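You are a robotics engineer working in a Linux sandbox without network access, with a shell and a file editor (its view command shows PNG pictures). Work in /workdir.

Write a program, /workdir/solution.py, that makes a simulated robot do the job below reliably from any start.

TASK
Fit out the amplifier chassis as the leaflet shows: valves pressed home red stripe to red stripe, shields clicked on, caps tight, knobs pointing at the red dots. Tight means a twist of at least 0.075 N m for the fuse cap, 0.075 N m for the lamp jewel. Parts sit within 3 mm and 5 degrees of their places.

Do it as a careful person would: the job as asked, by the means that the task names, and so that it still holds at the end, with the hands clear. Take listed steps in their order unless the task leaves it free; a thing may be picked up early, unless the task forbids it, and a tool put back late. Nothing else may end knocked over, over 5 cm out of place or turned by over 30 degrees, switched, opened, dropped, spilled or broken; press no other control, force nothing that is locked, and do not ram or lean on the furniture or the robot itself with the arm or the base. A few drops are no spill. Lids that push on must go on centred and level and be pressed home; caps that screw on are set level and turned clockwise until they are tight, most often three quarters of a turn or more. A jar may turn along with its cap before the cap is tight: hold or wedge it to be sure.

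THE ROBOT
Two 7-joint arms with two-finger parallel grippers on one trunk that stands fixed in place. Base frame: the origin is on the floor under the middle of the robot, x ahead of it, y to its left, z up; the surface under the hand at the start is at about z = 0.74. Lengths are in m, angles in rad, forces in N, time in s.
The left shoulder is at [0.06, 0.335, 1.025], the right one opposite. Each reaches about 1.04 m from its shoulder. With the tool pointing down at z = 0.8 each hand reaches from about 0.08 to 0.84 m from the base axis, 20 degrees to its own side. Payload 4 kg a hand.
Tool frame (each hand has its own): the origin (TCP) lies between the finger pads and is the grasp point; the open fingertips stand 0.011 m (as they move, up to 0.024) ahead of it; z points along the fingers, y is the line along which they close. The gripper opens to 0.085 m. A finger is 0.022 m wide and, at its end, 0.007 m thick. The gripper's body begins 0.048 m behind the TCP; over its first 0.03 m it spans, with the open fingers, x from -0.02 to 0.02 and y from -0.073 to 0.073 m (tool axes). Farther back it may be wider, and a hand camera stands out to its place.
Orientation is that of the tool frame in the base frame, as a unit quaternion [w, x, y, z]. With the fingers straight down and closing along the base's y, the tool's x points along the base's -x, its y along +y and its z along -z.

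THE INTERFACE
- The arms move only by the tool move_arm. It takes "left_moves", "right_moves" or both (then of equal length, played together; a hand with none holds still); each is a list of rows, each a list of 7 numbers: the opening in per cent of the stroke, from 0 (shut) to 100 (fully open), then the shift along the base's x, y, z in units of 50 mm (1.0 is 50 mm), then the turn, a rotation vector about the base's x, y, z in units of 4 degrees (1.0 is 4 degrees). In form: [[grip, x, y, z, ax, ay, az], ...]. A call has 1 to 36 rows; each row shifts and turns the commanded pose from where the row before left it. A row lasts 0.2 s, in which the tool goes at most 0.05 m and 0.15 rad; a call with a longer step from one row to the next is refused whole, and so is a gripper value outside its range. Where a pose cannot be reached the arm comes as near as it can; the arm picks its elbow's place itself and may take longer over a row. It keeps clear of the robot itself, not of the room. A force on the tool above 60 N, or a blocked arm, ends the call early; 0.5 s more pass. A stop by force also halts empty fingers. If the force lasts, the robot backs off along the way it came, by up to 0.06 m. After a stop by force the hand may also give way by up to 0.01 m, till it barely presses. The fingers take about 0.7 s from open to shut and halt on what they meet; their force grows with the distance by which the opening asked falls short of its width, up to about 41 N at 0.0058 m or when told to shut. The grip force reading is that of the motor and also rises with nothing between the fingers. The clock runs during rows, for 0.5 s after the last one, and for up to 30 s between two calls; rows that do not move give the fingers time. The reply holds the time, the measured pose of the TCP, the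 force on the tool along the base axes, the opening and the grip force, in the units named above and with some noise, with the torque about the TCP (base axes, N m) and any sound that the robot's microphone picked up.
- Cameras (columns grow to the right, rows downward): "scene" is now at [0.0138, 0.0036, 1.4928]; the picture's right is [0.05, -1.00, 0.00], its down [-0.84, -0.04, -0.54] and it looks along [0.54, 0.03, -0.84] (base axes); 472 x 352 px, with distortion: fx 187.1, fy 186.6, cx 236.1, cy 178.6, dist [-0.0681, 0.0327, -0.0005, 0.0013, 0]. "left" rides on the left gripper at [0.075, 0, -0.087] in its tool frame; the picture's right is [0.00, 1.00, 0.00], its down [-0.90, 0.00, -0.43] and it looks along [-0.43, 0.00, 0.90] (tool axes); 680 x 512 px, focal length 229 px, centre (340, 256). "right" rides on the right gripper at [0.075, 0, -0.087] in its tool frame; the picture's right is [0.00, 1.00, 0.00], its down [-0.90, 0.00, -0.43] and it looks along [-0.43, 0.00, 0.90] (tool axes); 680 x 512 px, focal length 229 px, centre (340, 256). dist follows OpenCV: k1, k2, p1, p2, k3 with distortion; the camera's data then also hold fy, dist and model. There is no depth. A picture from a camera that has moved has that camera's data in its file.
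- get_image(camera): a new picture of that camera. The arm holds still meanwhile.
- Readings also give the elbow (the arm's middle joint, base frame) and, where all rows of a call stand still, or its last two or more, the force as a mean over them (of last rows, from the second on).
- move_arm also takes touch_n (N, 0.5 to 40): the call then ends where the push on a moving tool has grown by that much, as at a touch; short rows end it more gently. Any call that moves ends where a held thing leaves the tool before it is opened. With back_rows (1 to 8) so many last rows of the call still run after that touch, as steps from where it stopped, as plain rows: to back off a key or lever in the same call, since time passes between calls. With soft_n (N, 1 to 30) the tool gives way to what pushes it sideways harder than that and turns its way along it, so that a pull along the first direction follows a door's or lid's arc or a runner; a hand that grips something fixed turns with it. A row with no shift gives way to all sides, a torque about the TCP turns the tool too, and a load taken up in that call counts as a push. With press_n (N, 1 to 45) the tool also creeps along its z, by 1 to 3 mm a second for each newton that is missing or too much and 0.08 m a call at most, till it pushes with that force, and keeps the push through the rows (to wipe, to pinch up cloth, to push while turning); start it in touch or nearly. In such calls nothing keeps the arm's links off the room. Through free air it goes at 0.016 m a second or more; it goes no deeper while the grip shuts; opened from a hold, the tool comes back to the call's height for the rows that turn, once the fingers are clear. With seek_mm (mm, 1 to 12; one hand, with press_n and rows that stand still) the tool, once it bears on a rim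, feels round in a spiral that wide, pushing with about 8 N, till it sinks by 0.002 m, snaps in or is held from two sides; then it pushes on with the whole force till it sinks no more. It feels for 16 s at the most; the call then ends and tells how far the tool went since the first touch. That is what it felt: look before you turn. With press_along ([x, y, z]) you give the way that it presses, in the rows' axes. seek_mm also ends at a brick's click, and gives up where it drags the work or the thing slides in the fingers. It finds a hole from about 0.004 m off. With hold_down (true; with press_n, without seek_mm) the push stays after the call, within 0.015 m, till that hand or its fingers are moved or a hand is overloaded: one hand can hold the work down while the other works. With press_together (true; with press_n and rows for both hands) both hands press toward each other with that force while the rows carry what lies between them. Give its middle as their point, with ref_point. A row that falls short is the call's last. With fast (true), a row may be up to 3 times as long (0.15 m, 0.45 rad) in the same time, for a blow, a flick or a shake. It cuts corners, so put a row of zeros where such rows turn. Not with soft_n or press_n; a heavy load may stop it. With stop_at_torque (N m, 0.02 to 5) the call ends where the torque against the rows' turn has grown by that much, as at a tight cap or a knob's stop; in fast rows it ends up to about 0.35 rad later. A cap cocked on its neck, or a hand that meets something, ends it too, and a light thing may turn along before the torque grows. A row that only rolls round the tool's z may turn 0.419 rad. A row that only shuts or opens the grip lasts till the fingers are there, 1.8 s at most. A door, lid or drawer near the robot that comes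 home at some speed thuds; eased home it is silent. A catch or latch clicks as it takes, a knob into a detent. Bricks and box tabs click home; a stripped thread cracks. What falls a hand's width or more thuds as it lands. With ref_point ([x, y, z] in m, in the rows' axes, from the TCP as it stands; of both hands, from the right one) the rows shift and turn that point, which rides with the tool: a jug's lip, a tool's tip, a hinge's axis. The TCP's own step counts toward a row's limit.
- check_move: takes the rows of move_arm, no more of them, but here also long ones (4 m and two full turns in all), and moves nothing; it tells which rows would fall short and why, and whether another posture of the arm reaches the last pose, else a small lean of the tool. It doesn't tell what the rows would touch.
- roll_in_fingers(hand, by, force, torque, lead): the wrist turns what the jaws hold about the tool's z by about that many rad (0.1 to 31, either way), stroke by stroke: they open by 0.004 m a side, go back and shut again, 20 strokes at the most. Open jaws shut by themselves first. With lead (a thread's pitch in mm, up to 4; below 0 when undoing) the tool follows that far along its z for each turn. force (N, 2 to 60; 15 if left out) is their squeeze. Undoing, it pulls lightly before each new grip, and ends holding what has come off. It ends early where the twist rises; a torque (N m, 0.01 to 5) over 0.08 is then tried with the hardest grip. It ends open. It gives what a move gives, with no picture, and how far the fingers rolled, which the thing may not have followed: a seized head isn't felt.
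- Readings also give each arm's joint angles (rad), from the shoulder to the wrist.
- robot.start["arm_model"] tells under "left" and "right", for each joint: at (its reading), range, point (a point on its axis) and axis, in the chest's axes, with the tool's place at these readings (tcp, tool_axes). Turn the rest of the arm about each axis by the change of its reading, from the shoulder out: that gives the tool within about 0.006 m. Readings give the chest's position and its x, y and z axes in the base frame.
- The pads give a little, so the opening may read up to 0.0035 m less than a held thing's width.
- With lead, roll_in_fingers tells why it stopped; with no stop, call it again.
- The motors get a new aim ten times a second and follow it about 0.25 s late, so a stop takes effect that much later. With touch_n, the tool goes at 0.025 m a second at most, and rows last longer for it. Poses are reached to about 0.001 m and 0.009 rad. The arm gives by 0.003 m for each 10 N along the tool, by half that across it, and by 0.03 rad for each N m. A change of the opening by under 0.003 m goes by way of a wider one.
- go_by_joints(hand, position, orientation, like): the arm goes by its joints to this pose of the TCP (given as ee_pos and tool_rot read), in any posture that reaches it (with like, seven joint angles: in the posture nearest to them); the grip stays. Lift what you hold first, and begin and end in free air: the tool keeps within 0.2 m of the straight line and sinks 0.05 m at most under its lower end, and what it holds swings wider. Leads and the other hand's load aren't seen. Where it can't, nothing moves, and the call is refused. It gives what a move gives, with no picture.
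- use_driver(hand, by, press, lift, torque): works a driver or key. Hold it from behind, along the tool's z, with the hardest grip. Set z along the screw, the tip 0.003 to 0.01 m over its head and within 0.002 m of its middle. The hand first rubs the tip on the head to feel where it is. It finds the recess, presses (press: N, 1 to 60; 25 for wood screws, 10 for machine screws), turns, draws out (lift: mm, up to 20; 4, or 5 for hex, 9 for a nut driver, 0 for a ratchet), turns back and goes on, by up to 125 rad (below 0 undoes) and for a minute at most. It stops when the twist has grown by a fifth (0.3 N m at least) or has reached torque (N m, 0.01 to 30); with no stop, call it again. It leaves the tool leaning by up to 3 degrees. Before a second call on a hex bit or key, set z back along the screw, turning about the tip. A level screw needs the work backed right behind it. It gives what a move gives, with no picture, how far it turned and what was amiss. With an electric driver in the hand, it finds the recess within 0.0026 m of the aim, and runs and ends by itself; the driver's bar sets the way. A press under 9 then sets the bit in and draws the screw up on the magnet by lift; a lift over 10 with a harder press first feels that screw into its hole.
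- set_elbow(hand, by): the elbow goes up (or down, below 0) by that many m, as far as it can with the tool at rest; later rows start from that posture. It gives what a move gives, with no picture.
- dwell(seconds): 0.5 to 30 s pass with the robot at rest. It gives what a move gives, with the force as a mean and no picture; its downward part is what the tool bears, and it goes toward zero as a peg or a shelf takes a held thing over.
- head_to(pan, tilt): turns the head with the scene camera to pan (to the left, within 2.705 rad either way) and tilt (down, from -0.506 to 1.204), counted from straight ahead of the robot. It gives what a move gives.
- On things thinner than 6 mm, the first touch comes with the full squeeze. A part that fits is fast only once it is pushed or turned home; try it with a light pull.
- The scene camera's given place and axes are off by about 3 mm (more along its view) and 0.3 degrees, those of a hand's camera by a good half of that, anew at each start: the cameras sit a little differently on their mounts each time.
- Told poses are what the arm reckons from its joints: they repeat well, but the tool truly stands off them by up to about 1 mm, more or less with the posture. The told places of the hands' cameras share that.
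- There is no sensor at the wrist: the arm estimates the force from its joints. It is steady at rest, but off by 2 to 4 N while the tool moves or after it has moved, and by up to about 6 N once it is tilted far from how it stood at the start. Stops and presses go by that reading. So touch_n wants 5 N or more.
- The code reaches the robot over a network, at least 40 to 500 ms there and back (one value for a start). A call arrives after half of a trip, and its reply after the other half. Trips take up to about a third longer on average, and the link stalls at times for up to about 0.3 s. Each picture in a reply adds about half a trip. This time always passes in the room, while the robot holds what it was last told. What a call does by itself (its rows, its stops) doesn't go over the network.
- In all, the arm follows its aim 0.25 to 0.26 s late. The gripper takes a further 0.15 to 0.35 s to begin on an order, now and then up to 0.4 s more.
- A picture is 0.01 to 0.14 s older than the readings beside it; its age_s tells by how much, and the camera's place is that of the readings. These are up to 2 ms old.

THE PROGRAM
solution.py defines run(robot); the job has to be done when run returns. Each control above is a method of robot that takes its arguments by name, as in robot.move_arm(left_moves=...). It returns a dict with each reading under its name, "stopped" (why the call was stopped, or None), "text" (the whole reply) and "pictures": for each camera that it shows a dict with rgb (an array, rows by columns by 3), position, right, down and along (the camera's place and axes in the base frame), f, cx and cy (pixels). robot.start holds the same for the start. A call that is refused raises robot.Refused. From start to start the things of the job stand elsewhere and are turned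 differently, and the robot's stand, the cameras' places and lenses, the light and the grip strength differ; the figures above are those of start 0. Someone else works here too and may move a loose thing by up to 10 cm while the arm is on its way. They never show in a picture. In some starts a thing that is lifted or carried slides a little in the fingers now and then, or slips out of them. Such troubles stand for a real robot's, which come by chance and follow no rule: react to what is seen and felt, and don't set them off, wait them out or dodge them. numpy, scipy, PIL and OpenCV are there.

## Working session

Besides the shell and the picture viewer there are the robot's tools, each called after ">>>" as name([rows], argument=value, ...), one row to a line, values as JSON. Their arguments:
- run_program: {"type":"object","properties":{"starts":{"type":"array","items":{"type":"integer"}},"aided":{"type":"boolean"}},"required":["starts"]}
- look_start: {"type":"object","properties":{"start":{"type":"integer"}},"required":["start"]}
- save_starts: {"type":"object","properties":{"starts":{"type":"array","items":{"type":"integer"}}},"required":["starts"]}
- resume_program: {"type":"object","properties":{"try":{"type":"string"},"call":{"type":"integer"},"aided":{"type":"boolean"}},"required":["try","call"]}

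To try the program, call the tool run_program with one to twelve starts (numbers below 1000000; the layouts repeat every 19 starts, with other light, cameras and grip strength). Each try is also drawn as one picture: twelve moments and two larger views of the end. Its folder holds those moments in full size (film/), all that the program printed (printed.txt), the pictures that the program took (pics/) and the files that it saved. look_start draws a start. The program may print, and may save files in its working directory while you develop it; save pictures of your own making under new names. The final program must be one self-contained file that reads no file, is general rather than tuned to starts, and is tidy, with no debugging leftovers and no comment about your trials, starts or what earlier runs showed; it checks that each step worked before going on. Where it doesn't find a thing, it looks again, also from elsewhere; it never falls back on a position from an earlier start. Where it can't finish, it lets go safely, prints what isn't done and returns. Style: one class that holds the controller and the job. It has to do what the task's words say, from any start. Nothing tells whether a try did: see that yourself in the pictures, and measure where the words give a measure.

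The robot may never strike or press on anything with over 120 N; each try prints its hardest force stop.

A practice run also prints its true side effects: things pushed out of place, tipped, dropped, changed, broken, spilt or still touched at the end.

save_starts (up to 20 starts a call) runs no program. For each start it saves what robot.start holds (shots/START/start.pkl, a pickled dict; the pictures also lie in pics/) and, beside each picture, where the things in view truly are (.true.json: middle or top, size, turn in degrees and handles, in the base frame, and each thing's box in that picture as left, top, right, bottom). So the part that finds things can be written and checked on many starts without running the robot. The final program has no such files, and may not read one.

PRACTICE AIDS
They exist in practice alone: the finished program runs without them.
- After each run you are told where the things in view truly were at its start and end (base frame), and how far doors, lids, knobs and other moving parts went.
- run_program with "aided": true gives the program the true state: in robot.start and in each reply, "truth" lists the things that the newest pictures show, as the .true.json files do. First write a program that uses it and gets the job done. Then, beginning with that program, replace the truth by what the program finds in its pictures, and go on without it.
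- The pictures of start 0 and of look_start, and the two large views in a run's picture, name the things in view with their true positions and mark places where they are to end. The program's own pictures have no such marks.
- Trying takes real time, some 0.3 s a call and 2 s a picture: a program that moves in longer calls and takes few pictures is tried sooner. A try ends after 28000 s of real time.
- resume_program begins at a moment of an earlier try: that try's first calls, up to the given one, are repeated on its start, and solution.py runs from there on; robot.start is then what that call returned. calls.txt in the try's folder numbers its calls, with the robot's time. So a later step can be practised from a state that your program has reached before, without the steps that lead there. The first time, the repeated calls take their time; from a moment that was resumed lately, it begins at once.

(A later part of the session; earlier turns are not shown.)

```bash
cd /workdir; sed -n 1,420p src/e_job.py
```

```text
# ---------------------------------------------------------------- the job

# The leaflet's steps: kind, places, height of the seated top and length of the way in (mm), pressing force (N).
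STEPS = [('bulb', [LAMP_HOLDER], 27, 11, 10),
         ('fuse', [FUSE_HOLDER], 31.5, 18.5, 6),
         ('jewel', [LAMP_HOLDER], 32.5, 16.5, 5),
         ('fuse cap', [FUSE_HOLDER], 35.5, 14, 5),
         ('small valve', NOVAL, 62.5, 7.5, 16),
         ('shield', NOVAL, 67, 62.5, 12),
         ('power valve', OCTAL[:2], 82.5, 14.5, 25),
         ('rectifier', OCTAL[2:], 96.5, 14.5, 25),
         ('knob', SHAFTS, 19, 13.5, 10)]
SILENT = ('fuse', *SCREWED)
TIGHT = 0.1
LEAST_TURN = 4.5
PARK = np.array([0.36, 0.63, 0.97, 0, 0, 80])
PARK_JOINTS = [-0.8, 0.35, 0, 1.7, 0, 1.1, 1.9]
LEANS = [(0, 0), (25, 0), (-25, 0), (0, 25), (0, -25)]
CELL = 0.003
Mishap = RuntimeError


class ChassisFitter:
    """Controls both arms and does the job. A Mishap ends the current action; the job goes on from what is then known."""

    def __init__(self, robot):
        self.robot, self.read, self.snapped = robot, robot.start, False
        self.mount = {hand: np.zeros(6) for hand in SIDE}
        self.offset = {hand: np.zeros(3) for hand in SIDE}
        self.bench_colour = {hand: np.array([4.9, 0.19, 0.4]) for hand in SIDE}
        self.aim = {hand: stance(*self.pose(hand)) for hand in SIDE}
        self.opening = dict.fromkeys(SIDE, FULL_WIDTH)
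        self.held = dict.fromkeys(SIDE)
        self.origin, self.axes, self.leaflet, self.rack = None, None, [320, -320], None
        self.boxes, self.loose, self.sites = [], [], []
        self.floor, self.clutter, self.surveys = None, None, 0
        self.missing, self.doubts, self.shunned = [], [], []
        self.chance = np.random.default_rng(0)

    # ------------------------------------------------------------ moving

    def pose(self, hand):
        w, x, y, z = self.read[hand + '_tool_rot']
        return np.array(self.read[hand + '_ee_pos']) - self.offset[hand], Rotation.from_quat([x, y, z, w]).as_matrix()

    def width(self, hand):
        return self.read[hand + '_gripper_width']

    def error(self, hand, goal):
        """How far (m, degrees) the tool stands from the goal."""
        (pos, axes), (wanted, wanted_axes) = self.pose(hand), pose_of(goal)
        return np.linalg.norm(pos - wanted), np.degrees(Rotation.from_matrix(axes @ wanted_axes.T).magnitude())

    def is_at(self, hand, goal, distance, degrees):
        return all(np.less(self.error(hand, goal), (distance, degrees)))

    def rows(self, hand, stances):
        pos, axes = poses_of(np.vstack([self.aim[hand], stances]))
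        turns = Rotation.from_matrix(axes[1:] @ axes[:-1].transpose(0, 2, 1)).as_rotvec(degrees=True)
        grip = np.full((len(stances), 1), 100 * min(self.opening[hand] / FULL_WIDTH, 1))
        return np.hstack([grip, np.diff(pos, axis=0) / 0.05, turns / 4]).tolist()

    def take_in(self, hand, reply, free):
        """Note a reply. After a free move the arm's aim is where it was sent; else it is where the tool stands."""
        self.read = reply
        for sound in re.findall(r'\b(snap|pop)\b', reply['text']):
            self.snapped = sound == 'snap'
        measured = stance(*self.pose(hand), self.aim[hand][5])
        share = 0.3 if free and not reply['stopped'] and self.is_at(hand, self.aim[hand], 0.003, 2) else 1
        self.aim[hand] = self.aim[hand] + share * (measured - self.aim[hand])

    def play(self, hand, stances, **options):
        """Move through the stances. Only a touch or a press that was asked for may end that early."""
        for first in range(0, len(stances), 36):
            chunk = stances[first:first + 36]
            reply = self.robot.move_arm(**{hand + '_moves': self.rows(hand, chunk)}, **options)
            self.aim[hand] = chunk[-1]
            self.take_in(hand, reply, 'press_n' not in options)
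            slipped = 'left the tool' in (reply['stopped'] or '')
            self.check_loads(hand if slipped else None)
            if slipped or reply['stopped'] and not options:
                raise Mishap(reply['stopped'])
            if reply['stopped']:
                break

    def check_loads(self, suspect):
        """Notice when a held part is gone, draw back from where it fell, and note that place for a search."""
        for hand, held in self.held.items():
            if held and (hand == suspect or self.width(hand) < held.width - 0.004):
                self.held[hand] = None
                self.set_opening(hand, 0)
                if self.width(hand) < 0.5 * held.width:
                    self.missing.append(middle_of(placed(held, *self.pose(hand))))
                    if not self.held[OTHER[hand]]:
                        self.slide(hand, self.aim[hand] + 0.04 * UP)
                    #D log('  SLIP at', rel(self.missing[-1]))
                    raise Mishap(f'the {held.kind} slipped out')
                self.held[hand], held.width = held, self.width(hand)

    def slide(self, hand, goal, step=0.02, **options):
        """Go straight to a goal near by."""
        goal = np.append(goal[:5], self.aim[hand][5] + wrap(goal[5] - self.aim[hand][5]))
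        self.play(hand, np.vstack([between(self.aim[hand], goal, step, 4), goal]), **options)

    def arrive(self, hand, goal):
        """Go straight to a goal near by, and make up for what the arm falls short."""
        self.slide(hand, goal, 0.01)
        if not self.is_at(hand, goal, 0.0006, 0.6):
            self.aim[hand] = stance(*self.pose(hand), self.aim[hand][5])
            self.slide(hand, goal)
        if not self.is_at(hand, goal, 0.0025, 2):
            self.shunned.append((hand, goal))
            #D log('  short', hand, rel(goal[:3]), goal[3:], np.array(self.error(hand, goal)) * [1000, 1])
            raise Mishap('the arm fell short')

    def set_opening(self, hand, width):
        if width != self.opening[hand] or width == 0:
            self.opening[hand] = width
            self.play(hand, np.tile(self.aim[hand], (2, 1)))

    def press(self, hand, force, **options):
        self.play(hand, np.tile(self.aim[hand], (6, 1)), press_n=force, press_along=[0, 0, -1], **options)

    def scenery(self, but=None):
        parts = self.loose + [site.part for site in self.sites if site.part]
        return self.boxes + [p for p in parts if not (but and overlap(p, but))]

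    def other_hand(self, hand):
        other = OTHER[hand]
        width = open_width(self.held[other].kind) if self.held[other] else self.width(other)
        return [placed(b, *self.pose(other)) for b in hand_boxes(width)]

    def things(self, hand):
        load = self.held[OTHER[hand]]
        return self.scenery() + self.other_hand(hand) + ([placed(load, *self.pose(OTHER[hand]))] if load else [])

    def haze(self):
        """The room that things may take up which have not been seen yet, or have been moved since."""
        boxes = [box('haze', (0, -900, 0), (1200, 900, 35 if self.surveys else 108), BENCH_Z * EZ)]
        for part in self.loose:
            height = (bounds(part)[1][2] - radius_of(part.kind) * abs(part.axis[2]) - BENCH_Z) / MM
            if trust(part) > 0.75 and height > 35:
                boxes.append(box('haze', (-115, -115, 0), (115, 115, height), np.append(part.top[:2], BENCH_Z)))
        return boxes

    def travel(self, hand, goal):
        """Go to a goal round all that is known."""
        held, start = self.held[hand], self.aim[hand]
        spheres = np.vstack([hand_balls(round(self.width(hand), 3))] + ([load_balls(held)] if held else []))
        for end in windings(hand, start, goal):
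            way = plan_route(hand, spheres, start, end, self.things(hand), self.haze(), self.origin[0] - 0.14)
            if way is None:
                continue
            legs = [np.vstack([between(a, b, 0.028 if held else 0.045, 7), b])
                    for a, b in zip(way, way[1:]) if abs(a - b).max() > 1e-6]
            stances = np.vstack(legs or [end])
            coarse = stances[::-(len(stances) // 37 + 1)][::-1]
            if 'every row is in reach' in self.robot.check_move(**{hand + '_moves': self.rows(hand, coarse)})['text']:
                self.play(hand, stances)
                if self.is_at(hand, end, 0.004, 3):
                    return
                break
        self.shunned.append((hand, goal))
        #D log('  noway', hand, rel(start[:3]), start[3:], '->', rel(goal[:3]), goal[3:], 'route' if way is not None else 'no route', np.array(self.error(hand, goal)) * [1000, 1]); keep('noway', goal=goal, hand=hand, **state())
        raise Mishap('no way there')

    def is_wound(self, hand, most):
        """Whether the shoulder's joints have wandered from their usual posture."""
        _, pitch, roll = self.read[hand + '_joint angles'][:3]
        return pitch < -0.2 or abs(roll) > most

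    def park(self, hand):
        """Take the hand out of the way, and bring its arm back to the usual posture."""
        goal = PARK * [1, SIDE[hand], 1, 1, 1, SIDE[hand]]
        if not self.is_at(hand, goal, 0.02, 10):
            try:
                self.travel(hand, goal)
            except Mishap:
                self.travel(hand, np.array([min(self.aim[hand][0], self.origin[0]), self.aim[hand][1], PARK[2], *self.aim[hand][3:]]))
        if self.is_wound(hand, 0.7) or not self.is_at(hand, goal, 0.02, 10):
            x, y, z, w = Rotation.from_matrix(pose_of(goal)[1]).as_quat()
            #D log('  unwind', hand, self.read[hand + '_joint angles'])
            self.take_in(hand, self.robot.go_by_joints(hand=hand, position=list(goal[:3]), orientation=[w, x, y, z],
                                                       like=PARK_JOINTS), False)
            #D log('  unwound', hand, self.read[hand + '_joint angles'])

    def make_room(self, hand):
        """Park the other hand, unless it holds a part out to this one."""
        if not self.held[OTHER[hand]]:
            self.park(OTHER[hand])

    # ------------------------------------------------------------ looking

    def picture(self, camera):
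        return self.robot.get_image(camera=camera)['pictures'][camera]

    def snap(self, hand):
        view = make_view(self.picture(hand), self.mount[hand])
        view.pos = view.pos - self.offset[hand]
        hidden = hand_mask(view, *self.pose(hand), self.width(hand))
        develop(view, self.boxes + self.other_hand(hand), hidden, self.bench_colour[hand])
        self.bench_colour[hand] = view.bench_colour
        return view

    def tour(self, hand, stances, take):
        """Take a picture at each of the stances that can be reached."""
        pictures = []
        for goal in stances:
            try:
                self.travel(hand, goal)
            except Mishap:
                continue
            self.set_opening(hand, FULL_WIDTH)
            pictures.append(take(hand))
        return pictures

    def look_at(self, hand, part, count, leans=LEANS):
        self.make_room(hand)
        targets = part.top - np.outer([0.1, 0.3, 0.7], part.axis) * length_of(part.kind)
        anchor = targets[1] + self.chance.uniform(-0.008, 0.008, 3)
        valve = part if part.mark is not None and part.kind != 'knob' else None
        stances = plan_views(hand, targets, [anchor], leans, (0.13, 0.16, 0.2), 0, self.aim[hand], self.things(hand), count, valve)
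        views = self.tour(hand, stances, self.snap)
        if len(views) < 2:
            raise Mishap(f'no view of the {part.kind}')
        return views

    def look_over(self, hand, low, high, count):
        """Pictures of a rectangle of the bench, taken from above all that may stand on it."""
        def grid(step):
            xs, ys = (np.arange(a + self.chance.uniform(0, step / 2), b, step) for a, b in zip(low, high))
            return np.array([(x, y, BENCH_Z + 0.015) for x in xs for y in ys])

        self.make_room(hand)
        targets = grid(0.04)
        for b in self.boxes:
            if b.name in ('chassis', 'rack'):
                targets[box_gap(b, targets) < 0, 2] += 2 * b.half[2]
        targets = targets[np.all([box_gap(b, targets) > 0.002 for b in self.boxes], 0)]
        stances = plan_views(hand, targets, grid(0.08), LEANS, (0.22, 0.26), BENCH_Z + 0.145, self.aim[hand],
                             self.things(hand), count)
        return self.tour(hand, short_tour(hand, self.aim[hand], stances), self.snap)

    def on_chassis(self, points):
        """Points in the chassis' own frame."""
        return (points - self.origin) @ self.axes

    def remember(self, views, low, high, count):
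        """Bring what is known of a rectangle of the bench up to date."""
        self.clutter[bench_seen(views, self.floor)] = 0
        kinds = [kind for kind in SHAPES if kind == 'thumb nut' or self.open_sites(kind)]
        found = find_parts(views, kinds, self.boxes, [*low, BENCH_Z + 0.003], [*high, BENCH_Z + 0.105], count)
        unseen = []
        for part in self.loose:
            middle = middle_of(part)
            near = best_views(views, middle, 7) if ((low < middle[:2]) & (middle[:2] < high)).all() else []
            again = settle(near, part, self.boxes) if len(near) > 1 else None
            if again and trust(again) > 0.75:
                found.append(again)
            elif not again or trust(again) > 0.5:
                unseen.append(part)
        found = strongest([p for p in found if trust(p) > 0.55 and self.may_be_loose(p)])
        for part in found:
            part.mark, _ = find_mark(best_views(views, part.top, 8), part)
        self.loose = strongest(found + [p for p in unseen if not any(trust(q) > 0.75 and overlap(p, q) for q in found)])

    def may_be_loose(self, part):
        """False for a part in its place, and for the pictures of parts on the leaflet."""
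        x, y, _ = self.on_chassis(middle_of(part)) / MM
        fitted = any(overlap(part, site.part) for site in self.sites if site.part)
        return not fitted and not (x > 60 and abs(y) < 150) and not (x > 105 and self.leaflet[1] < y < self.leaflet[0])

    def furnish(self):
        self.boxes = furniture(self.origin, self.axes, self.leaflet, self.rack)

    def find_chassis(self):
        picture = self.robot.start['pictures']['scene']
        for pan, tilt in ((0, 0.9), (0.3, 1.05), (-0.3, 0.8), (None, None)):
            score, self.origin, yaw = spot_chassis(make_view(picture))
            if score > 0.75:
                self.axes = turn(EZ, yaw)
                return self.furnish()
            if pan is not None:
                for hand in SIDE:
                    self.slide(hand, np.append([0.33, SIDE[hand] * 0.46], self.aim[hand][2:]), 0.04)
                self.robot.head_to(pan=pan, tilt=tilt)
                picture = self.picture('scene')
        raise Mishap('the chassis was not found')

    def calibrate_hand(self, hand):
        """Find the camera's mount, and where this arm takes the chassis to be. The first hand fixes the frame."""
        self.make_room(hand)
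        side, yaw = SIDE[hand], bearing(self.axes[:, 0])
        for x, z in ((-0.02, 0.09), (-0.04, 0.1), (-0.01, 0.12)):
            stances = [np.array([*(self.origin + self.axes @ [x, side * y, z]), side * lean, 0, side * spin])
                       for y, lean, spin in ((0, 0, 0), (-0.07, 0, 0), (0, 25, 0), (0, -25, 0), (0, 0, 180), (0.07, 0, 90))]
            pictures = self.tour(hand, stances, self.picture)
            result = calibrate(pictures, self.origin, yaw) if pictures else None
            if result:
                break
        else:
            raise Mishap('the sockets were not found')
        self.mount[hand], origin, yaw = result
        if not self.sites:
            self.lay_out(np.append(origin[:2], BENCH_Z + CHASSIS_HEIGHT), turn(EZ, yaw))
        self.offset[hand] = origin - self.origin
        #D log('calibrated', hand, len(pictures), self.mount[hand] * 1000, origin * 1000, yaw)
        self.aim[hand] = stance(*self.pose(hand))

    def lay_out(self, origin, axes):
        self.origin, self.axes = origin, axes
        self.furnish()
        self.sites = [Record(kind=kind, top=origin + axes @ np.array([x, y, top]) * MM, axis=EZ, way=way * MM, force=force,
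                             mark=axes @ EX * (1 if kind == 'knob' else -1) if kind in MARK else None,
                             part=None, done=False, seated=False, fast=False, turned=0, tries=0)
                      for kind, places, top, way, force in STEPS for x, y, _ in places]
        self.floor = plane_grid(np.append(origin[:2], BENCH_Z + 0.004), np.eye(3), 110, 180, CELL)
        self.clutter = np.ones(self.floor.shape[:2], np.float32)

    def survey(self, hand):
        """Look over this hand's half of the bench for the leaflet's edge, the rack and the parts."""
        self.make_room(hand)
        side = SIDE[hand]
        stances = [np.array([*(self.origin + self.axes @ [x, side * y, 0.125]), 0, lean, side * yaw])
                   for x, y, lean, yaw in ((0, 0.31, -20, 50), (0.02, 0.39, 0, 90), (0.02, 0.245, 0, 270))]
        views = self.tour(hand, stances, self.snap)
        for view in views:
            set_depth(view, furniture(self.origin, self.axes, (100, -100), None))
        self.leaflet[side < 0] = find_leaflet_edge(views, self.origin, self.axes, side)
        self.furnish()
        low = self.origin[:2] + [-0.22, min(-side * 0.01, side * 0.4)]
        high = low + [0.51, 0.41]
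        views += self.look_over(hand, low, high, 11)
        self.rack = find_rack(views, self.origin) or self.rack
        self.furnish()
        for view in views:
            set_depth(view, self.boxes)
        #D log('survey', hand, len(views), self.leaflet, self.rack and rel(self.rack.centre))
        self.remember(views, low, high, 8)
        #D log('  ', *[f'{p.kind}{rel(middle_of(p))}{angle(p.axis, EZ):.0f}/{trust(p):.2f}' for p in self.loose if side * rel(p.top)[1] > -10]); keep('survey', **state())

    def search(self, place):
        """Look round the place where a part was last known to be."""
        low, high = np.maximum(place[:2] - 0.14, self.origin[:2] - [0.22, 1]), place[:2] + 0.14
        self.remember(self.look_over(nearer_hand(place), low, high, 6), low, high, 4)
        #D log('search', rel(place), *[vs(p) for p in self.loose if np.linalg.norm(p.top - place) < 0.25 and trust(p) > 0.65 and p.kind == next(s.kind for s in self.sites if not s.done)]); keep('search', **state())

    def doubts_about(self, part):
        return sum(np.linalg.norm(middle_of(part) - place) < 0.008 for place in self.doubts)

    def inspect(self, hand, part):
        """The part as seen from near by, and those views."""
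        views, middle = self.look_at(hand, part, 3), middle_of(part)
        self.remember(views, middle[:2] - 0.06, middle[:2] + 0.06, 2)
        same = [p for p in self.loose if p.kind == part.kind and overlap(p, part)]
        if not same:
            if trust(part) > 0.8:
                self.missing.append(middle)
            raise Mishap(f'the {part.kind} is not there')
        fresh = settle(views, same[0], self.boxes)
        if trust(fresh) < 0.62 or (trust(fresh) + trust(part)) / 2 < 0.78 - 0.04 * self.surveys:
            self.doubts.append(middle_of(same[0]))
            #D log('unclear', hand, vs(fresh))
            raise Mishap(f'the {part.kind} is not plain to see')
        vars(same[0]).update(vars(fresh), mark=find_mark(views, fresh)[0])
        #D log('seen', hand, vs(same[0]), 'sg', find_mark(views, fresh)[1], 'was', trust(part))
        return same[0], views

    # ------------------------------------------------------------ choosing

    def open_sites(self, kind):
        return [site for site in self.sites if site.kind == kind and not site.done]

    def pose_costs(self, hand, kind, pos, axes, things, cost=0, bound=np.inf, most=None):
        """What it costs to have the hand at each of these poses, and to come there and go again with open fingers."""
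        ends = np.concatenate([pos, pos - STANDOFF * axes[:, :, 2], pos + STANDOFF * EZ])
        slack = leeway(hand, ends, np.tile(axes, (3, 1, 1))).reshape(3, -1).min(0)
        cost = cost + strain(slack) + (angle(axes[:, :, 2], -EZ) / 60) ** 2
        for who, goal in self.shunned:
            there, turned = pose_of(goal)
            alike = np.einsum('pij,ij->p', axes, turned) > 1 + 2 * np.cos(np.radians(25))
            cost = cost + 2 * (who == hand) * alike * (np.linalg.norm(pos - there, axis=1) < 0.1)
        able = np.argsort(cost)[:most]
        able = able[cost[able] < bound]
        total = np.full(len(pos), np.inf)
        if len(able):
            sweep = pos[able] - np.multiply.outer(np.linspace(0, STANDOFF, 4), axes[able, :, 2])
            gaps = clearance(hand, hand_balls(open_width(kind)), sweep.reshape(-1, 3), np.tile(axes[able], (4, 1, 1)), things)
            total[able] = cost[able] + tightness(gaps.reshape(4, -1).min(0))
        return total

    def clutter_at(self, points):
        """For each row of points: the share of them that is low over a spot not seen to be bare bench."""
        cells = (points - self.floor[0, 0])[..., 1::-1] / CELL
        return (lookup(self.clutter, cells) * (points[..., 2] < BENCH_Z + 0.014)).mean(-1)

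    def free_spots(self, but):
        """Two places on the bench in front of the chassis, within both hands' reach, with room round them."""
        spots = np.array([(self.origin[0] - x, y, BENCH_Z) for x in (0.145, 0.165) for y in np.arange(-0.16, 0.17, 0.02)])
        ring = plane_grid(np.zeros(3), np.eye(3), 3, 3, 0.008).reshape(-1, 3)
        room = np.min([gap_to(thing, spots + 0.01 * EZ) for thing in self.scenery(but)], 0)
        order = spots[np.argsort(self.clutter_at(spots[:, None] + ring) - 20 * np.minimum(room, 0.055) + abs(spots[:, 1]))]
        return order[0], next(s for s in order if np.linalg.norm(s - order[0]) > 0.07)

    def plan_insertions(self, hand, grip, marks, things, bound):
        """For each open site and each direction that the mark may have in the hand: cost and pose of the tool there."""
        for site in self.open_sites(grip.kind):
            if site.part and any(thing is site.part for thing in things):
                continue
            pos, axes = tool_poses(grip, site.top, EZ)
            cost = 0.4 - 2 * SIDE[hand] * self.on_chassis(site.top)[1]
            if site.mark is not None and site.kind != 'knob':
                cost = cost + 0.8 * ramp(angle(axes[:, :, 0], site.mark), 60, 150)
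            cost = self.pose_costs(hand, grip.kind, pos, axes, things, cost, bound)
            k = [cost.argmin()] if marks is None else (marks @ (site.mark @ axes).T).argmax(1)
            yield Record(way='insert', site=site, cost=cost[k], pos=pos[k], axes=axes[k])

    def plan_sequels(self, hand, grip, marks, things, spots, bound=np.inf, tried=(), blind=False):
```

```bash
cd /workdir; sed -n 420,800p src/e_job.py
```

```text
    def plan_sequels(self, hand, grip, marks, things, spots, bound=np.inf, tried=(), blind=False):
        """The ways to go on with a part in this grip. Marks lists the directions that its mark may have, if known."""
        kind, sequels = grip.kind, []
        for price, way in sorted((price + 2.5 * tried.count(way), way) for way, price in ways_on(grip).items()):
            plans = []
            if price >= bound:
                break
            if way == 'insert' and (marks is not None or kind not in MARK or blind):
                plans = list(self.plan_insertions(hand, grip, marks, things, bound - price))
            elif way == 'pass':
                reach = [leeway(OTHER[hand], *tool_poses(grips(kind)[0], site.top + STANDOFF * EZ, EZ)).max()
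                         for site in self.open_sites(kind)]
                plans = [Record(way=way, cost=np.array([0.6 + min(strain(max(reach)), 3)]))]
            elif way != 'insert':
                rests = [(s + EZ * length_of(kind), EZ) for s in spots] if way == 'stand' else [
                    (s + EZ * radius_of(kind) + axis * length_of(kind) / 2, axis) for s in spots for axis in (EX, -EX)]
                pos, axes = (np.concatenate(p) for p in zip(*(tool_poses(grip, *rest) for rest in rests)))
                cost = self.pose_costs(hand, kind, pos[::3], axes[::3], things, 0, bound - price, 16)
                k = [cost.argmin()]
                plans = [Record(way=way, cost=cost[k], pos=pos[::3][k], axes=axes[::3][k])]
            for plan in plans:
                plan.cost = plan.cost + price
                bound = min(bound, plan.cost.max())
            sequels += plans
        return sequels

    def plan_grip(self, hands, parts, in_the_way=(), bound=np.inf, blind=False):
        """The cheapest way for one of the hands to take one of the parts, counting what has to follow; or None.

        A blind plan takes it that a mark not seen so far will turn out to lie well.
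        """
        kind, best = parts[0].kind, None
        spots, scenery = self.free_spots(parts[0]), [self.scenery(part) for part in parts]
        for least, _, grip in sorted((g.cost + min(ways_on(g).values()), k, g) for k, g in enumerate(grips(kind))):
            if least >= bound:
                break
            for hand, (part, things) in product(hands, zip(parts, scenery)):
                pos, axes = tool_poses(grip, part.top, part.axis)
                tips = fingertips(pos, axes, open_width(kind))
                digging = (tips[..., 2].min(1) < lowest(kind, part.top, part.axis) + 0.0008) & (not in_the_way)
                cost = np.where(digging, np.inf, 3 * self.clutter_at(tips))
                cost = self.pose_costs(hand, kind, pos, axes, things + list(in_the_way), cost, bound - least)
                if not np.isfinite(cost).any():
                    continue
                cost += grip.cost + self.chance.uniform(0, 0.7 * self.doubts_about(part) + 1e-6, len(cost))
                marks = None if part.mark is None else part.mark @ axes
                for sequel in self.plan_sequels(hand, grip, marks, things, spots, bound - cost.min(), blind=blind):
                    total = cost + sequel.cost
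                    if total.min() < bound:
                        bound, k = total.min(), total.argmin()
                        best = Record(cost=bound, hand=hand, part=part, grip=grip, pos=pos[k], axes=axes[k], way=sequel.way)
        return best

    # ------------------------------------------------------------ handling

    def grasp(self, plan, views, solids):
        """Take a part as planned, after a last look from just in front of it."""
        #D log('grasp', plan.hand, 'slant', plan.grip.slant, plan.way, plan.cost, stance(plan.pos, plan.axes)[3:]); keep('grasp', plan=plan, **state())
        hand, part, kind = plan.hand, plan.part, plan.part.kind
        self.make_room(hand)
        self.set_opening(hand, open_width(kind))
        self.travel(hand, drawn_back(stance(plan.pos, plan.axes)))
        view = self.snap(hand)
        glimpse = polish([view], kind, middle_of(part), part.axis, None, 'shift', (0.6,))
        if trust(glimpse) < 0.45 and solids and not self.doubts_about(part):
            self.doubts.append(middle_of(part))
            raise Mishap(f'the {kind} seems to have been moved')
        views = views + [view, view]
        fresh = settle(views, part, solids) if solids else polish(views, kind, middle_of(part), part.axis, None, 'free', (1, 0.4))
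        fresh.mark, _ = find_mark(views[:-1], fresh)
        #D log('  glimpse', trust(glimpse), vs(fresh))
        tilt = swing(part.axis, fresh.axis)
        goal = stance(middle_of(fresh) + tilt @ (plan.pos - middle_of(part)), tilt @ plan.axes)
        self.arrive(hand, drawn_back(goal, STANDOFF - 0.01))
        self.slide(hand, goal, 0.005, touch_n=8)
        if self.is_at(hand, goal, 0.004, 3):
            if self.read['stopped']:
                self.slide(hand, drawn_back(self.aim[hand], 0.001))
            self.set_opening(hand, 0)
            #D log('  shut', self.width(hand) * 1000, self.read[hand + '_grasp_force'], 'off', (self.pose(hand)[0] - goal[:3]) * 1000, 'F', self.read[hand + '_ft_force'])
            if 1.3 * radius_of(kind) < self.width(hand) < 2 * radius_of(kind) + 0.003:
                return self.note_hold(hand, fresh, plan.grip)
        self.doubts.append(middle_of(part))
        self.let_go(hand, kind)
        raise Mishap(f'the fingers missed the {kind}')

    def note_hold(self, hand, part, grip):
        """Note how the part lies in the hand; the fingers have brought it into the plane between them."""
        pos, axes = self.pose(hand)
        held = placed(part, -axes.T @ pos, axes.T)
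        held.top, held.axis = held.top * [1, 0, 1], unit(held.axis * [1, 0, 1])
        if held.mark is not None:
            held.mark = unit(held.mark - held.axis * (held.mark @ held.axis))
        held.slant, held.free, held.width, held.failed = grip.slant, grip.free, self.width(hand), []
        self.held[hand] = held

    def let_go(self, hand, kind):
        self.held[hand] = None
        self.set_opening(hand, open_width(kind))
        self.slide(hand, drawn_back(self.aim[hand]), 0.012)

    def pick_up(self, kind):
        parts = [p for p in self.loose if p.kind == kind and self.doubts_about(p) < 3]
        parts = sorted(parts, key=lambda p: 0.1 * self.doubts_about(p) - trust(p))[:len(self.open_sites(kind))]
        if not parts:
            self.doubts = []
            for hand in SIDE:
                self.survey(hand)
            self.surveys += 1
            return
        sure = [p for p in parts if trust(p) > 0.8] or parts[:1]
        astray = [p for p in sure if all(abs(self.on_chassis(middle_of(p))[:2]) < (0.095, 0.155))]
        plan = self.plan_grip(SIDE, astray or sure, blind=True)
        part, views = self.inspect(plan.hand, plan.part) if plan else self.inspect(nearer_hand(sure[0].top), sure[0])
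        plan = self.plan_grip(SIDE, [part])
        if not plan:
            self.doubts.append(middle_of(part))
            #D keep('nogrip', part=part, **state())
            raise Mishap(f'no grip on the {kind}')
        self.grasp(plan, views, self.boxes)
        self.loose = [p for p in self.loose if p is not part]
        self.slide(plan.hand, self.aim[plan.hand] + 0.03 * UP, 0.005, touch_n=15)

    def bring_on(self, hand):
        """Take the held part one step nearer to its place."""
        held = self.held[hand]
        self.make_room(hand)
        marks = None if held.mark is None else held.mark[None]
        plans = self.plan_sequels(hand, held, marks, self.scenery(), self.free_spots(None), tried=held.failed)
        plan = min(plans, key=lambda p: p.cost[0])
        if not np.isfinite(plan.cost[0]):
            raise Mishap(f'no way on with the {held.kind}')
        held.failed.append(plan.way)
        #D log('on', hand, plan.way, plan.cost[0], stance(plan.pos[0], plan.axes[0])[3:] if plan.way != 'pass' else ''); keep('on', plan=plan, **state())
        if plan.way == 'insert':
            self.insert(hand, plan.site, plan.axes[0])
        elif plan.way == 'pass':
            self.pass_on(hand)
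        else:
            self.set_down(hand, stance(plan.pos[0], plan.axes[0]))

    def set_down(self, hand, goal):
        held = self.held[hand]
        self.travel(hand, goal + 0.018 * UP)
        self.slide(hand, goal - 0.004 * UP, 0.003, touch_n=5)
        part = placed(held, *self.pose(hand))
        part.top[2] += BENCH_Z - lowest(part.kind, part.top, part.axis)
        self.loose.append(Record(kind=part.kind, top=part.top, axis=part.axis, mark=part.mark, score=CLEAR[part.kind]))
        #D log('  down', vs(self.loose[-1]), 'above', (self.pose(hand)[0][2] - goal[2]) * 1000)
        self.let_go(hand, held.kind)

    def plan_meeting(self, giver):
        """Where the giver should hold its part for the other hand to take it, and how that hand will."""
        held, meetings, best = self.held[giver], [], None
        for z, tilt in product((0.11, 0.16), (-45, -20, 0, 20, 45, 70, 90)):
            axis = turn(EX, SIDE[giver] * tilt) @ EZ
            middle = np.array([min(self.origin[0] - 0.13, 0.46), 0, BENCH_Z + z])
            pos, axes = tool_poses(held, middle + axis * length_of(held.kind) / 2, axis)
            cost = self.pose_costs(giver, held.kind, pos, axes, self.scenery(), 3 * z + ramp(SIDE[giver] * axes[:, 1, 2], -0.3, 0.3))
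            meetings.append((cost.min(), stance(pos[cost.argmin()], axes[cost.argmin()])))
        for cost, goal in sorted(meetings, key=lambda m: m[0]):
            hand = [placed(b, *pose_of(goal)) for b in hand_boxes(open_width(held.kind))]
            plan = self.plan_grip([OTHER[giver]], [placed(held, *pose_of(goal))], hand, (best[0] if best else 14) - cost, blind=True)
            if plan:
                best = cost + plan.cost, goal, plan
        if not best:
            raise Mishap(f'the {held.kind} cannot be passed on')
        return best[1:]

    def pass_on(self, giver):
        taker, held = OTHER[giver], self.held[giver]
        goal, plan = self.plan_meeting(giver)
        self.travel(giver, goal)
        part = placed(held, *self.pose(giver))
        lean = stance(plan.pos, plan.axes)[3:5]
        views = self.look_at(taker, part, 3, [lean, lean / 2, (0, 0), lean / 2 + (0, 25), lean / 2 - (0, 25)])
        part = max((polish(views, held.kind, middle_of(part) - d * part.axis, part.axis, None, 'free') for d in (0, 0.006)), key=trust)
        part.mark, _ = find_mark(views, part)
        #D log('  in air', goal[3:], vs(part), 'moved', (part.top - placed(held, *self.pose(giver)).top) * 1000)
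        plan = self.plan_grip([taker], [part], self.other_hand(taker)) if trust(part) > 0.55 else None
        if not plan:
            raise Mishap(f'the {held.kind} cannot be taken over')
        self.grasp(plan, views, None)
        self.let_go(giver, held.kind)

    def study_load(self, hand, view):
        """Note how the held part has turned in the fingers, if the view shows that well enough."""
        held, (pos, axes) = self.held[hand], self.pose(hand)
        part = placed(held, pos, axes)
        if part.mark is not None:
            mark, doubt = refine_mark([(view, part)], part.mark)
            #D log('  load', vs(part), 'turned', wrap(bearing(mark) - bearing(part.mark)), 'sg', doubt)
            if doubt < 2 and angle(mark, part.mark) > (0 if held.kind == 'knob' else 4):
                held.mark = axes.T @ mark

    def seat_stance(self, hand, site, axes):
        """The tool's stance, turned about as these axes are, at which the held part sits in its place."""
        held = self.held[hand]
        axes = swing(axes @ held.axis, EZ) @ axes
        if site.mark is not None and held.mark is not None:
            axes = turn(EZ, bearing(site.mark) - bearing(axes @ held.mark)) @ axes
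        return stance(site.top - axes @ held.top, axes)

    def insert(self, hand, site, axes):
        self.travel(hand, self.seat_stance(hand, site, axes) + (site.way + 0.012) * UP)
        view = self.snap(hand)
        self.study_load(hand, view)
        seat = self.seat_stance(hand, site, axes)
        misses = [seen - self.origin - self.axes @ place for place, seen in sight_landmarks(view, self.origin, self.axes, 0.004)]
        #D log('  hover', vs(placed(self.held[hand], *self.pose(hand))), 'marks', len(misses), np.median(misses, 0) * 1000 if misses else '')
        if len(misses) > 1:
            seat[:2] += np.median(misses, 0)[:2]
        for twist in (0, 7, -7) if site.mark is not None and site.kind != 'knob' else (0, 0):
            goal = seat + [0, 0, 0, 0, 0, twist]
            self.arrive(hand, goal + (site.way + 0.009) * UP)
            if self.drive_home(hand, site, goal):
                return self.finish(hand, site)
            self.slide(hand, self.aim[hand] + (site.way + 0.004) * UP, 0.004, touch_n=30)
        raise Mishap(f'the {site.kind} did not go in')

    def drive_home(self, hand, site, seat):
        """Lower the held part into its place and press it; returns whether it snapped in or went all the way."""
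        def within(height):
            return self.snapped or self.pose(hand)[0][2] - seat[2] < height

        self.snapped = False
        self.slide(hand, seat - 0.004 * UP, 0.004, touch_n=6)
        #D log('  touch', (self.pose(hand)[0] - seat[:3]) * 1000, self.snapped, self.read[hand + '_ft_force'])
        if within(0.009) and not self.snapped:
            self.press(hand, site.force)
            #D log('  press', (self.pose(hand)[0] - seat[:3]) * 1000, self.snapped, self.read[hand + '_ft_force'])
        if not (within(0.004) if site.kind in SILENT else self.snapped):
            self.press(hand, site.force, seek_mm=3)
            #D log('  seek', (self.pose(hand)[0] - seat[:3]) * 1000, self.snapped, self.read[hand + '_ft_force'])
        return within(0.009 if site.kind in SILENT else 0.0015)

    def roll(self, hand, site, by, **options):
        """Turn a cap between the fingers along its thread, and count how far it has been turned."""
        self.held[hand] = None
        self.take_in(hand, self.robot.roll_in_fingers(hand=hand, by=by, force=15, lead=float(np.sign(by)), **options), False)
        self.opening[hand] = self.width(hand)
        site.turned += np.copysign(float(re.search(r'fingers rolled: (\S+)', self.read['text'])[1]), by)

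    def screw_down(self, hand, site):
        """Turn the cap till the twist shows it tight. One that binds at once is cocked, not tight."""
        for _ in range(4):
            self.roll(hand, site, 14, torque=TIGHT)
            if 'rose to the torque' in self.read['text']:
                return site.turned > LEAST_TURN
        return False

    def finish(self, hand, site):
        """Tighten the part if it screws on, let go of it and see how it sits."""
        site.part = Record(kind=site.kind, top=site.top, axis=EZ, mark=site.mark)
        site.tries += 1
        site.fast = self.screw_down(hand, site) if site.kind in SCREWED else site.kind == 'fuse' or self.snapped
        self.let_go(hand, site.kind)
        self.check(site, [self.snap(hand)] + self.look_at(hand, site.part, 2))

    def check(self, site, views):
        """Measure the part at a site, and note whether it sits as it should."""
        kind, middle = site.kind, middle_of(site)
        part = polish(views, kind, middle, EZ, None, 'slide', (0.8, 0.4, 0.2))
        other = max((polish(views, kind, middle + dz * EZ, EZ, None, 'free') for dz in (0.002, 0.007, 0.014)), key=trust)
        #D gain = trust(other) - trust(part)
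        if trust(other) > trust(part) + (0.15 if site.fast else 0.05) and other.top[2] > site.top[2] - 0.003:
            part = other
        part.mark, doubt = find_mark(views, part)
        site.part, site.done = part, False
        #D log('check', vs(part), 'sg', doubt, 'off', (part.top - site.top) * 1000, 'other', gain, (middle_of(other) - middle) * 1000, angle(other.axis, EZ), site.fast); keep('check', site=site, **state())
        if trust(part) < 0.45:
            site.part = None
            self.missing.append(site.top)
            return
        patience = min(site.tries - 1, 3)
        site.seated = np.linalg.norm(middle_of(part) - middle) < 0.0027 and angle(part.axis, EZ) < 4.5
        aligned = site.mark is None or part.mark is not None and angle(part.mark, site.mark) + doubt < 3.3 + 0.4 * patience
        site.done = site.seated and aligned and (site.fast or patience == 3 and kind not in SCREWED)

    def correct(self, site):
        """Take hold of a part that sits badly, and set it right in its place or lift it out for a new try."""
        plan = self.plan_grip(SIDE, [site.part])
        views = self.look_at(plan.hand if plan else nearer_hand(site.top), site.part, 3)
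        self.check(site, views)
        if site.done or not site.part:
            return
        plan = self.plan_grip(SIDE, [site.part])
        if not plan:
            raise Mishap(f'no grip on the {site.kind}')
        self.snapped = site.fast
        self.grasp(plan, views, None)
        hand, near = plan.hand, np.linalg.norm(site.part.top - site.top) < 0.006
        if plan.way == 'insert' and near and site.kind not in SCREWED and (site.tries % 3 or site.seated and site.fast):
            seat = self.seat_stance(hand, site, plan.axes)
            self.slide(hand, np.concatenate([self.aim[hand][:3] if site.seated else [*seat[:2], self.aim[hand][2]], seat[3:]]))
            if not (site.seated and self.snapped):
                self.press(hand, site.force + 4)
            return self.finish(hand, site)
        if site.turned:
            held = self.held[hand]
            self.roll(hand, site, -min(site.turned, 13) - 2)
            self.set_opening(hand, 0)
            self.held[hand], site.turned = held, 0
        site.part = None
        self.slide(hand, self.aim[hand] + (site.way + 0.012) * UP, 0.004, touch_n=35)

    # ------------------------------------------------------------ the steps

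    def holder(self):
        return next((hand for hand in SIDE if self.held[hand]), None)

    def fit_all(self, kind):
        """Fill every site of this kind; returns whether that was achieved."""
        self.shunned = []
        for _ in range(24 + 6 * len(self.open_sites(kind))):
            misfits = [site for site in self.open_sites(kind) if site.part]
            try:
                for hand in SIDE:
                    if self.is_wound(hand, 1.45):
                        self.park(hand)
                if self.holder():
                    self.bring_on(self.holder())
                elif self.missing:
                    self.search(self.missing.pop())
                elif misfits:
                    self.correct(misfits[0])
                elif self.open_sites(kind) and self.surveys < 5:
                    self.pick_up(kind)
                else:
                    break
            except (Mishap, self.robot.Refused) as trouble:
                print(f'{kind}: {trouble}')
        return not self.open_sites(kind)

    def do_job(self):
        self.find_chassis()
        for hand in SIDE:
            self.calibrate_hand(hand)
            self.survey(hand)
        self.surveys = 1
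        for kind, *_ in STEPS:
            if not self.fit_all(kind):
                return

    def put_down(self, hand):
        """Stand or lay the held part on a free spot of the bench."""
        plans = self.plan_sequels(hand, self.held[hand], None, self.scenery(), self.free_spots(None), tried=['insert', 'pass'] * 9)
        plan = min((p for p in plans if p.way in ('stand', 'lay')), key=lambda p: p.cost[0])
        self.set_down(hand, stance(plan.pos[0], plan.axes[0]))

    def lower_and_release(self, hand):
        self.slide(hand, np.concatenate([self.aim[hand][:2], [BENCH_Z], self.aim[hand][3:]]), 0.005, touch_n=5)
        self.let_go(hand, self.held[hand].kind)

    def stand_clear(self):
        """Put down whatever is still held and take both hands away from the work."""
        for hand in sorted(SIDE, key=lambda h: bool(self.held[h])):
            for release in (self.put_down, self.put_down, self.put_down, self.lower_and_release, self.lower_and_release):
                try:
                    if self.held[hand]:
                        release(hand)
                    self.park(hand)
                    break
                except (Mishap, self.robot.Refused) as trouble:
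                    print(f'{hand} hand: {trouble}')

    def run(self):
        try:
            self.do_job()
        except (Mishap, self.robot.Refused) as trouble:
            print(f'stopped: {trouble}')
        if self.boxes:
            self.stand_clear()
        left = [kind for kind, *_ in STEPS if self.open_sites(kind) or not self.sites]
        print('not done: ' + ', '.join(left) if left else 'all parts are fitted')


def run(robot):
    ChassisFitter(robot).run()
```

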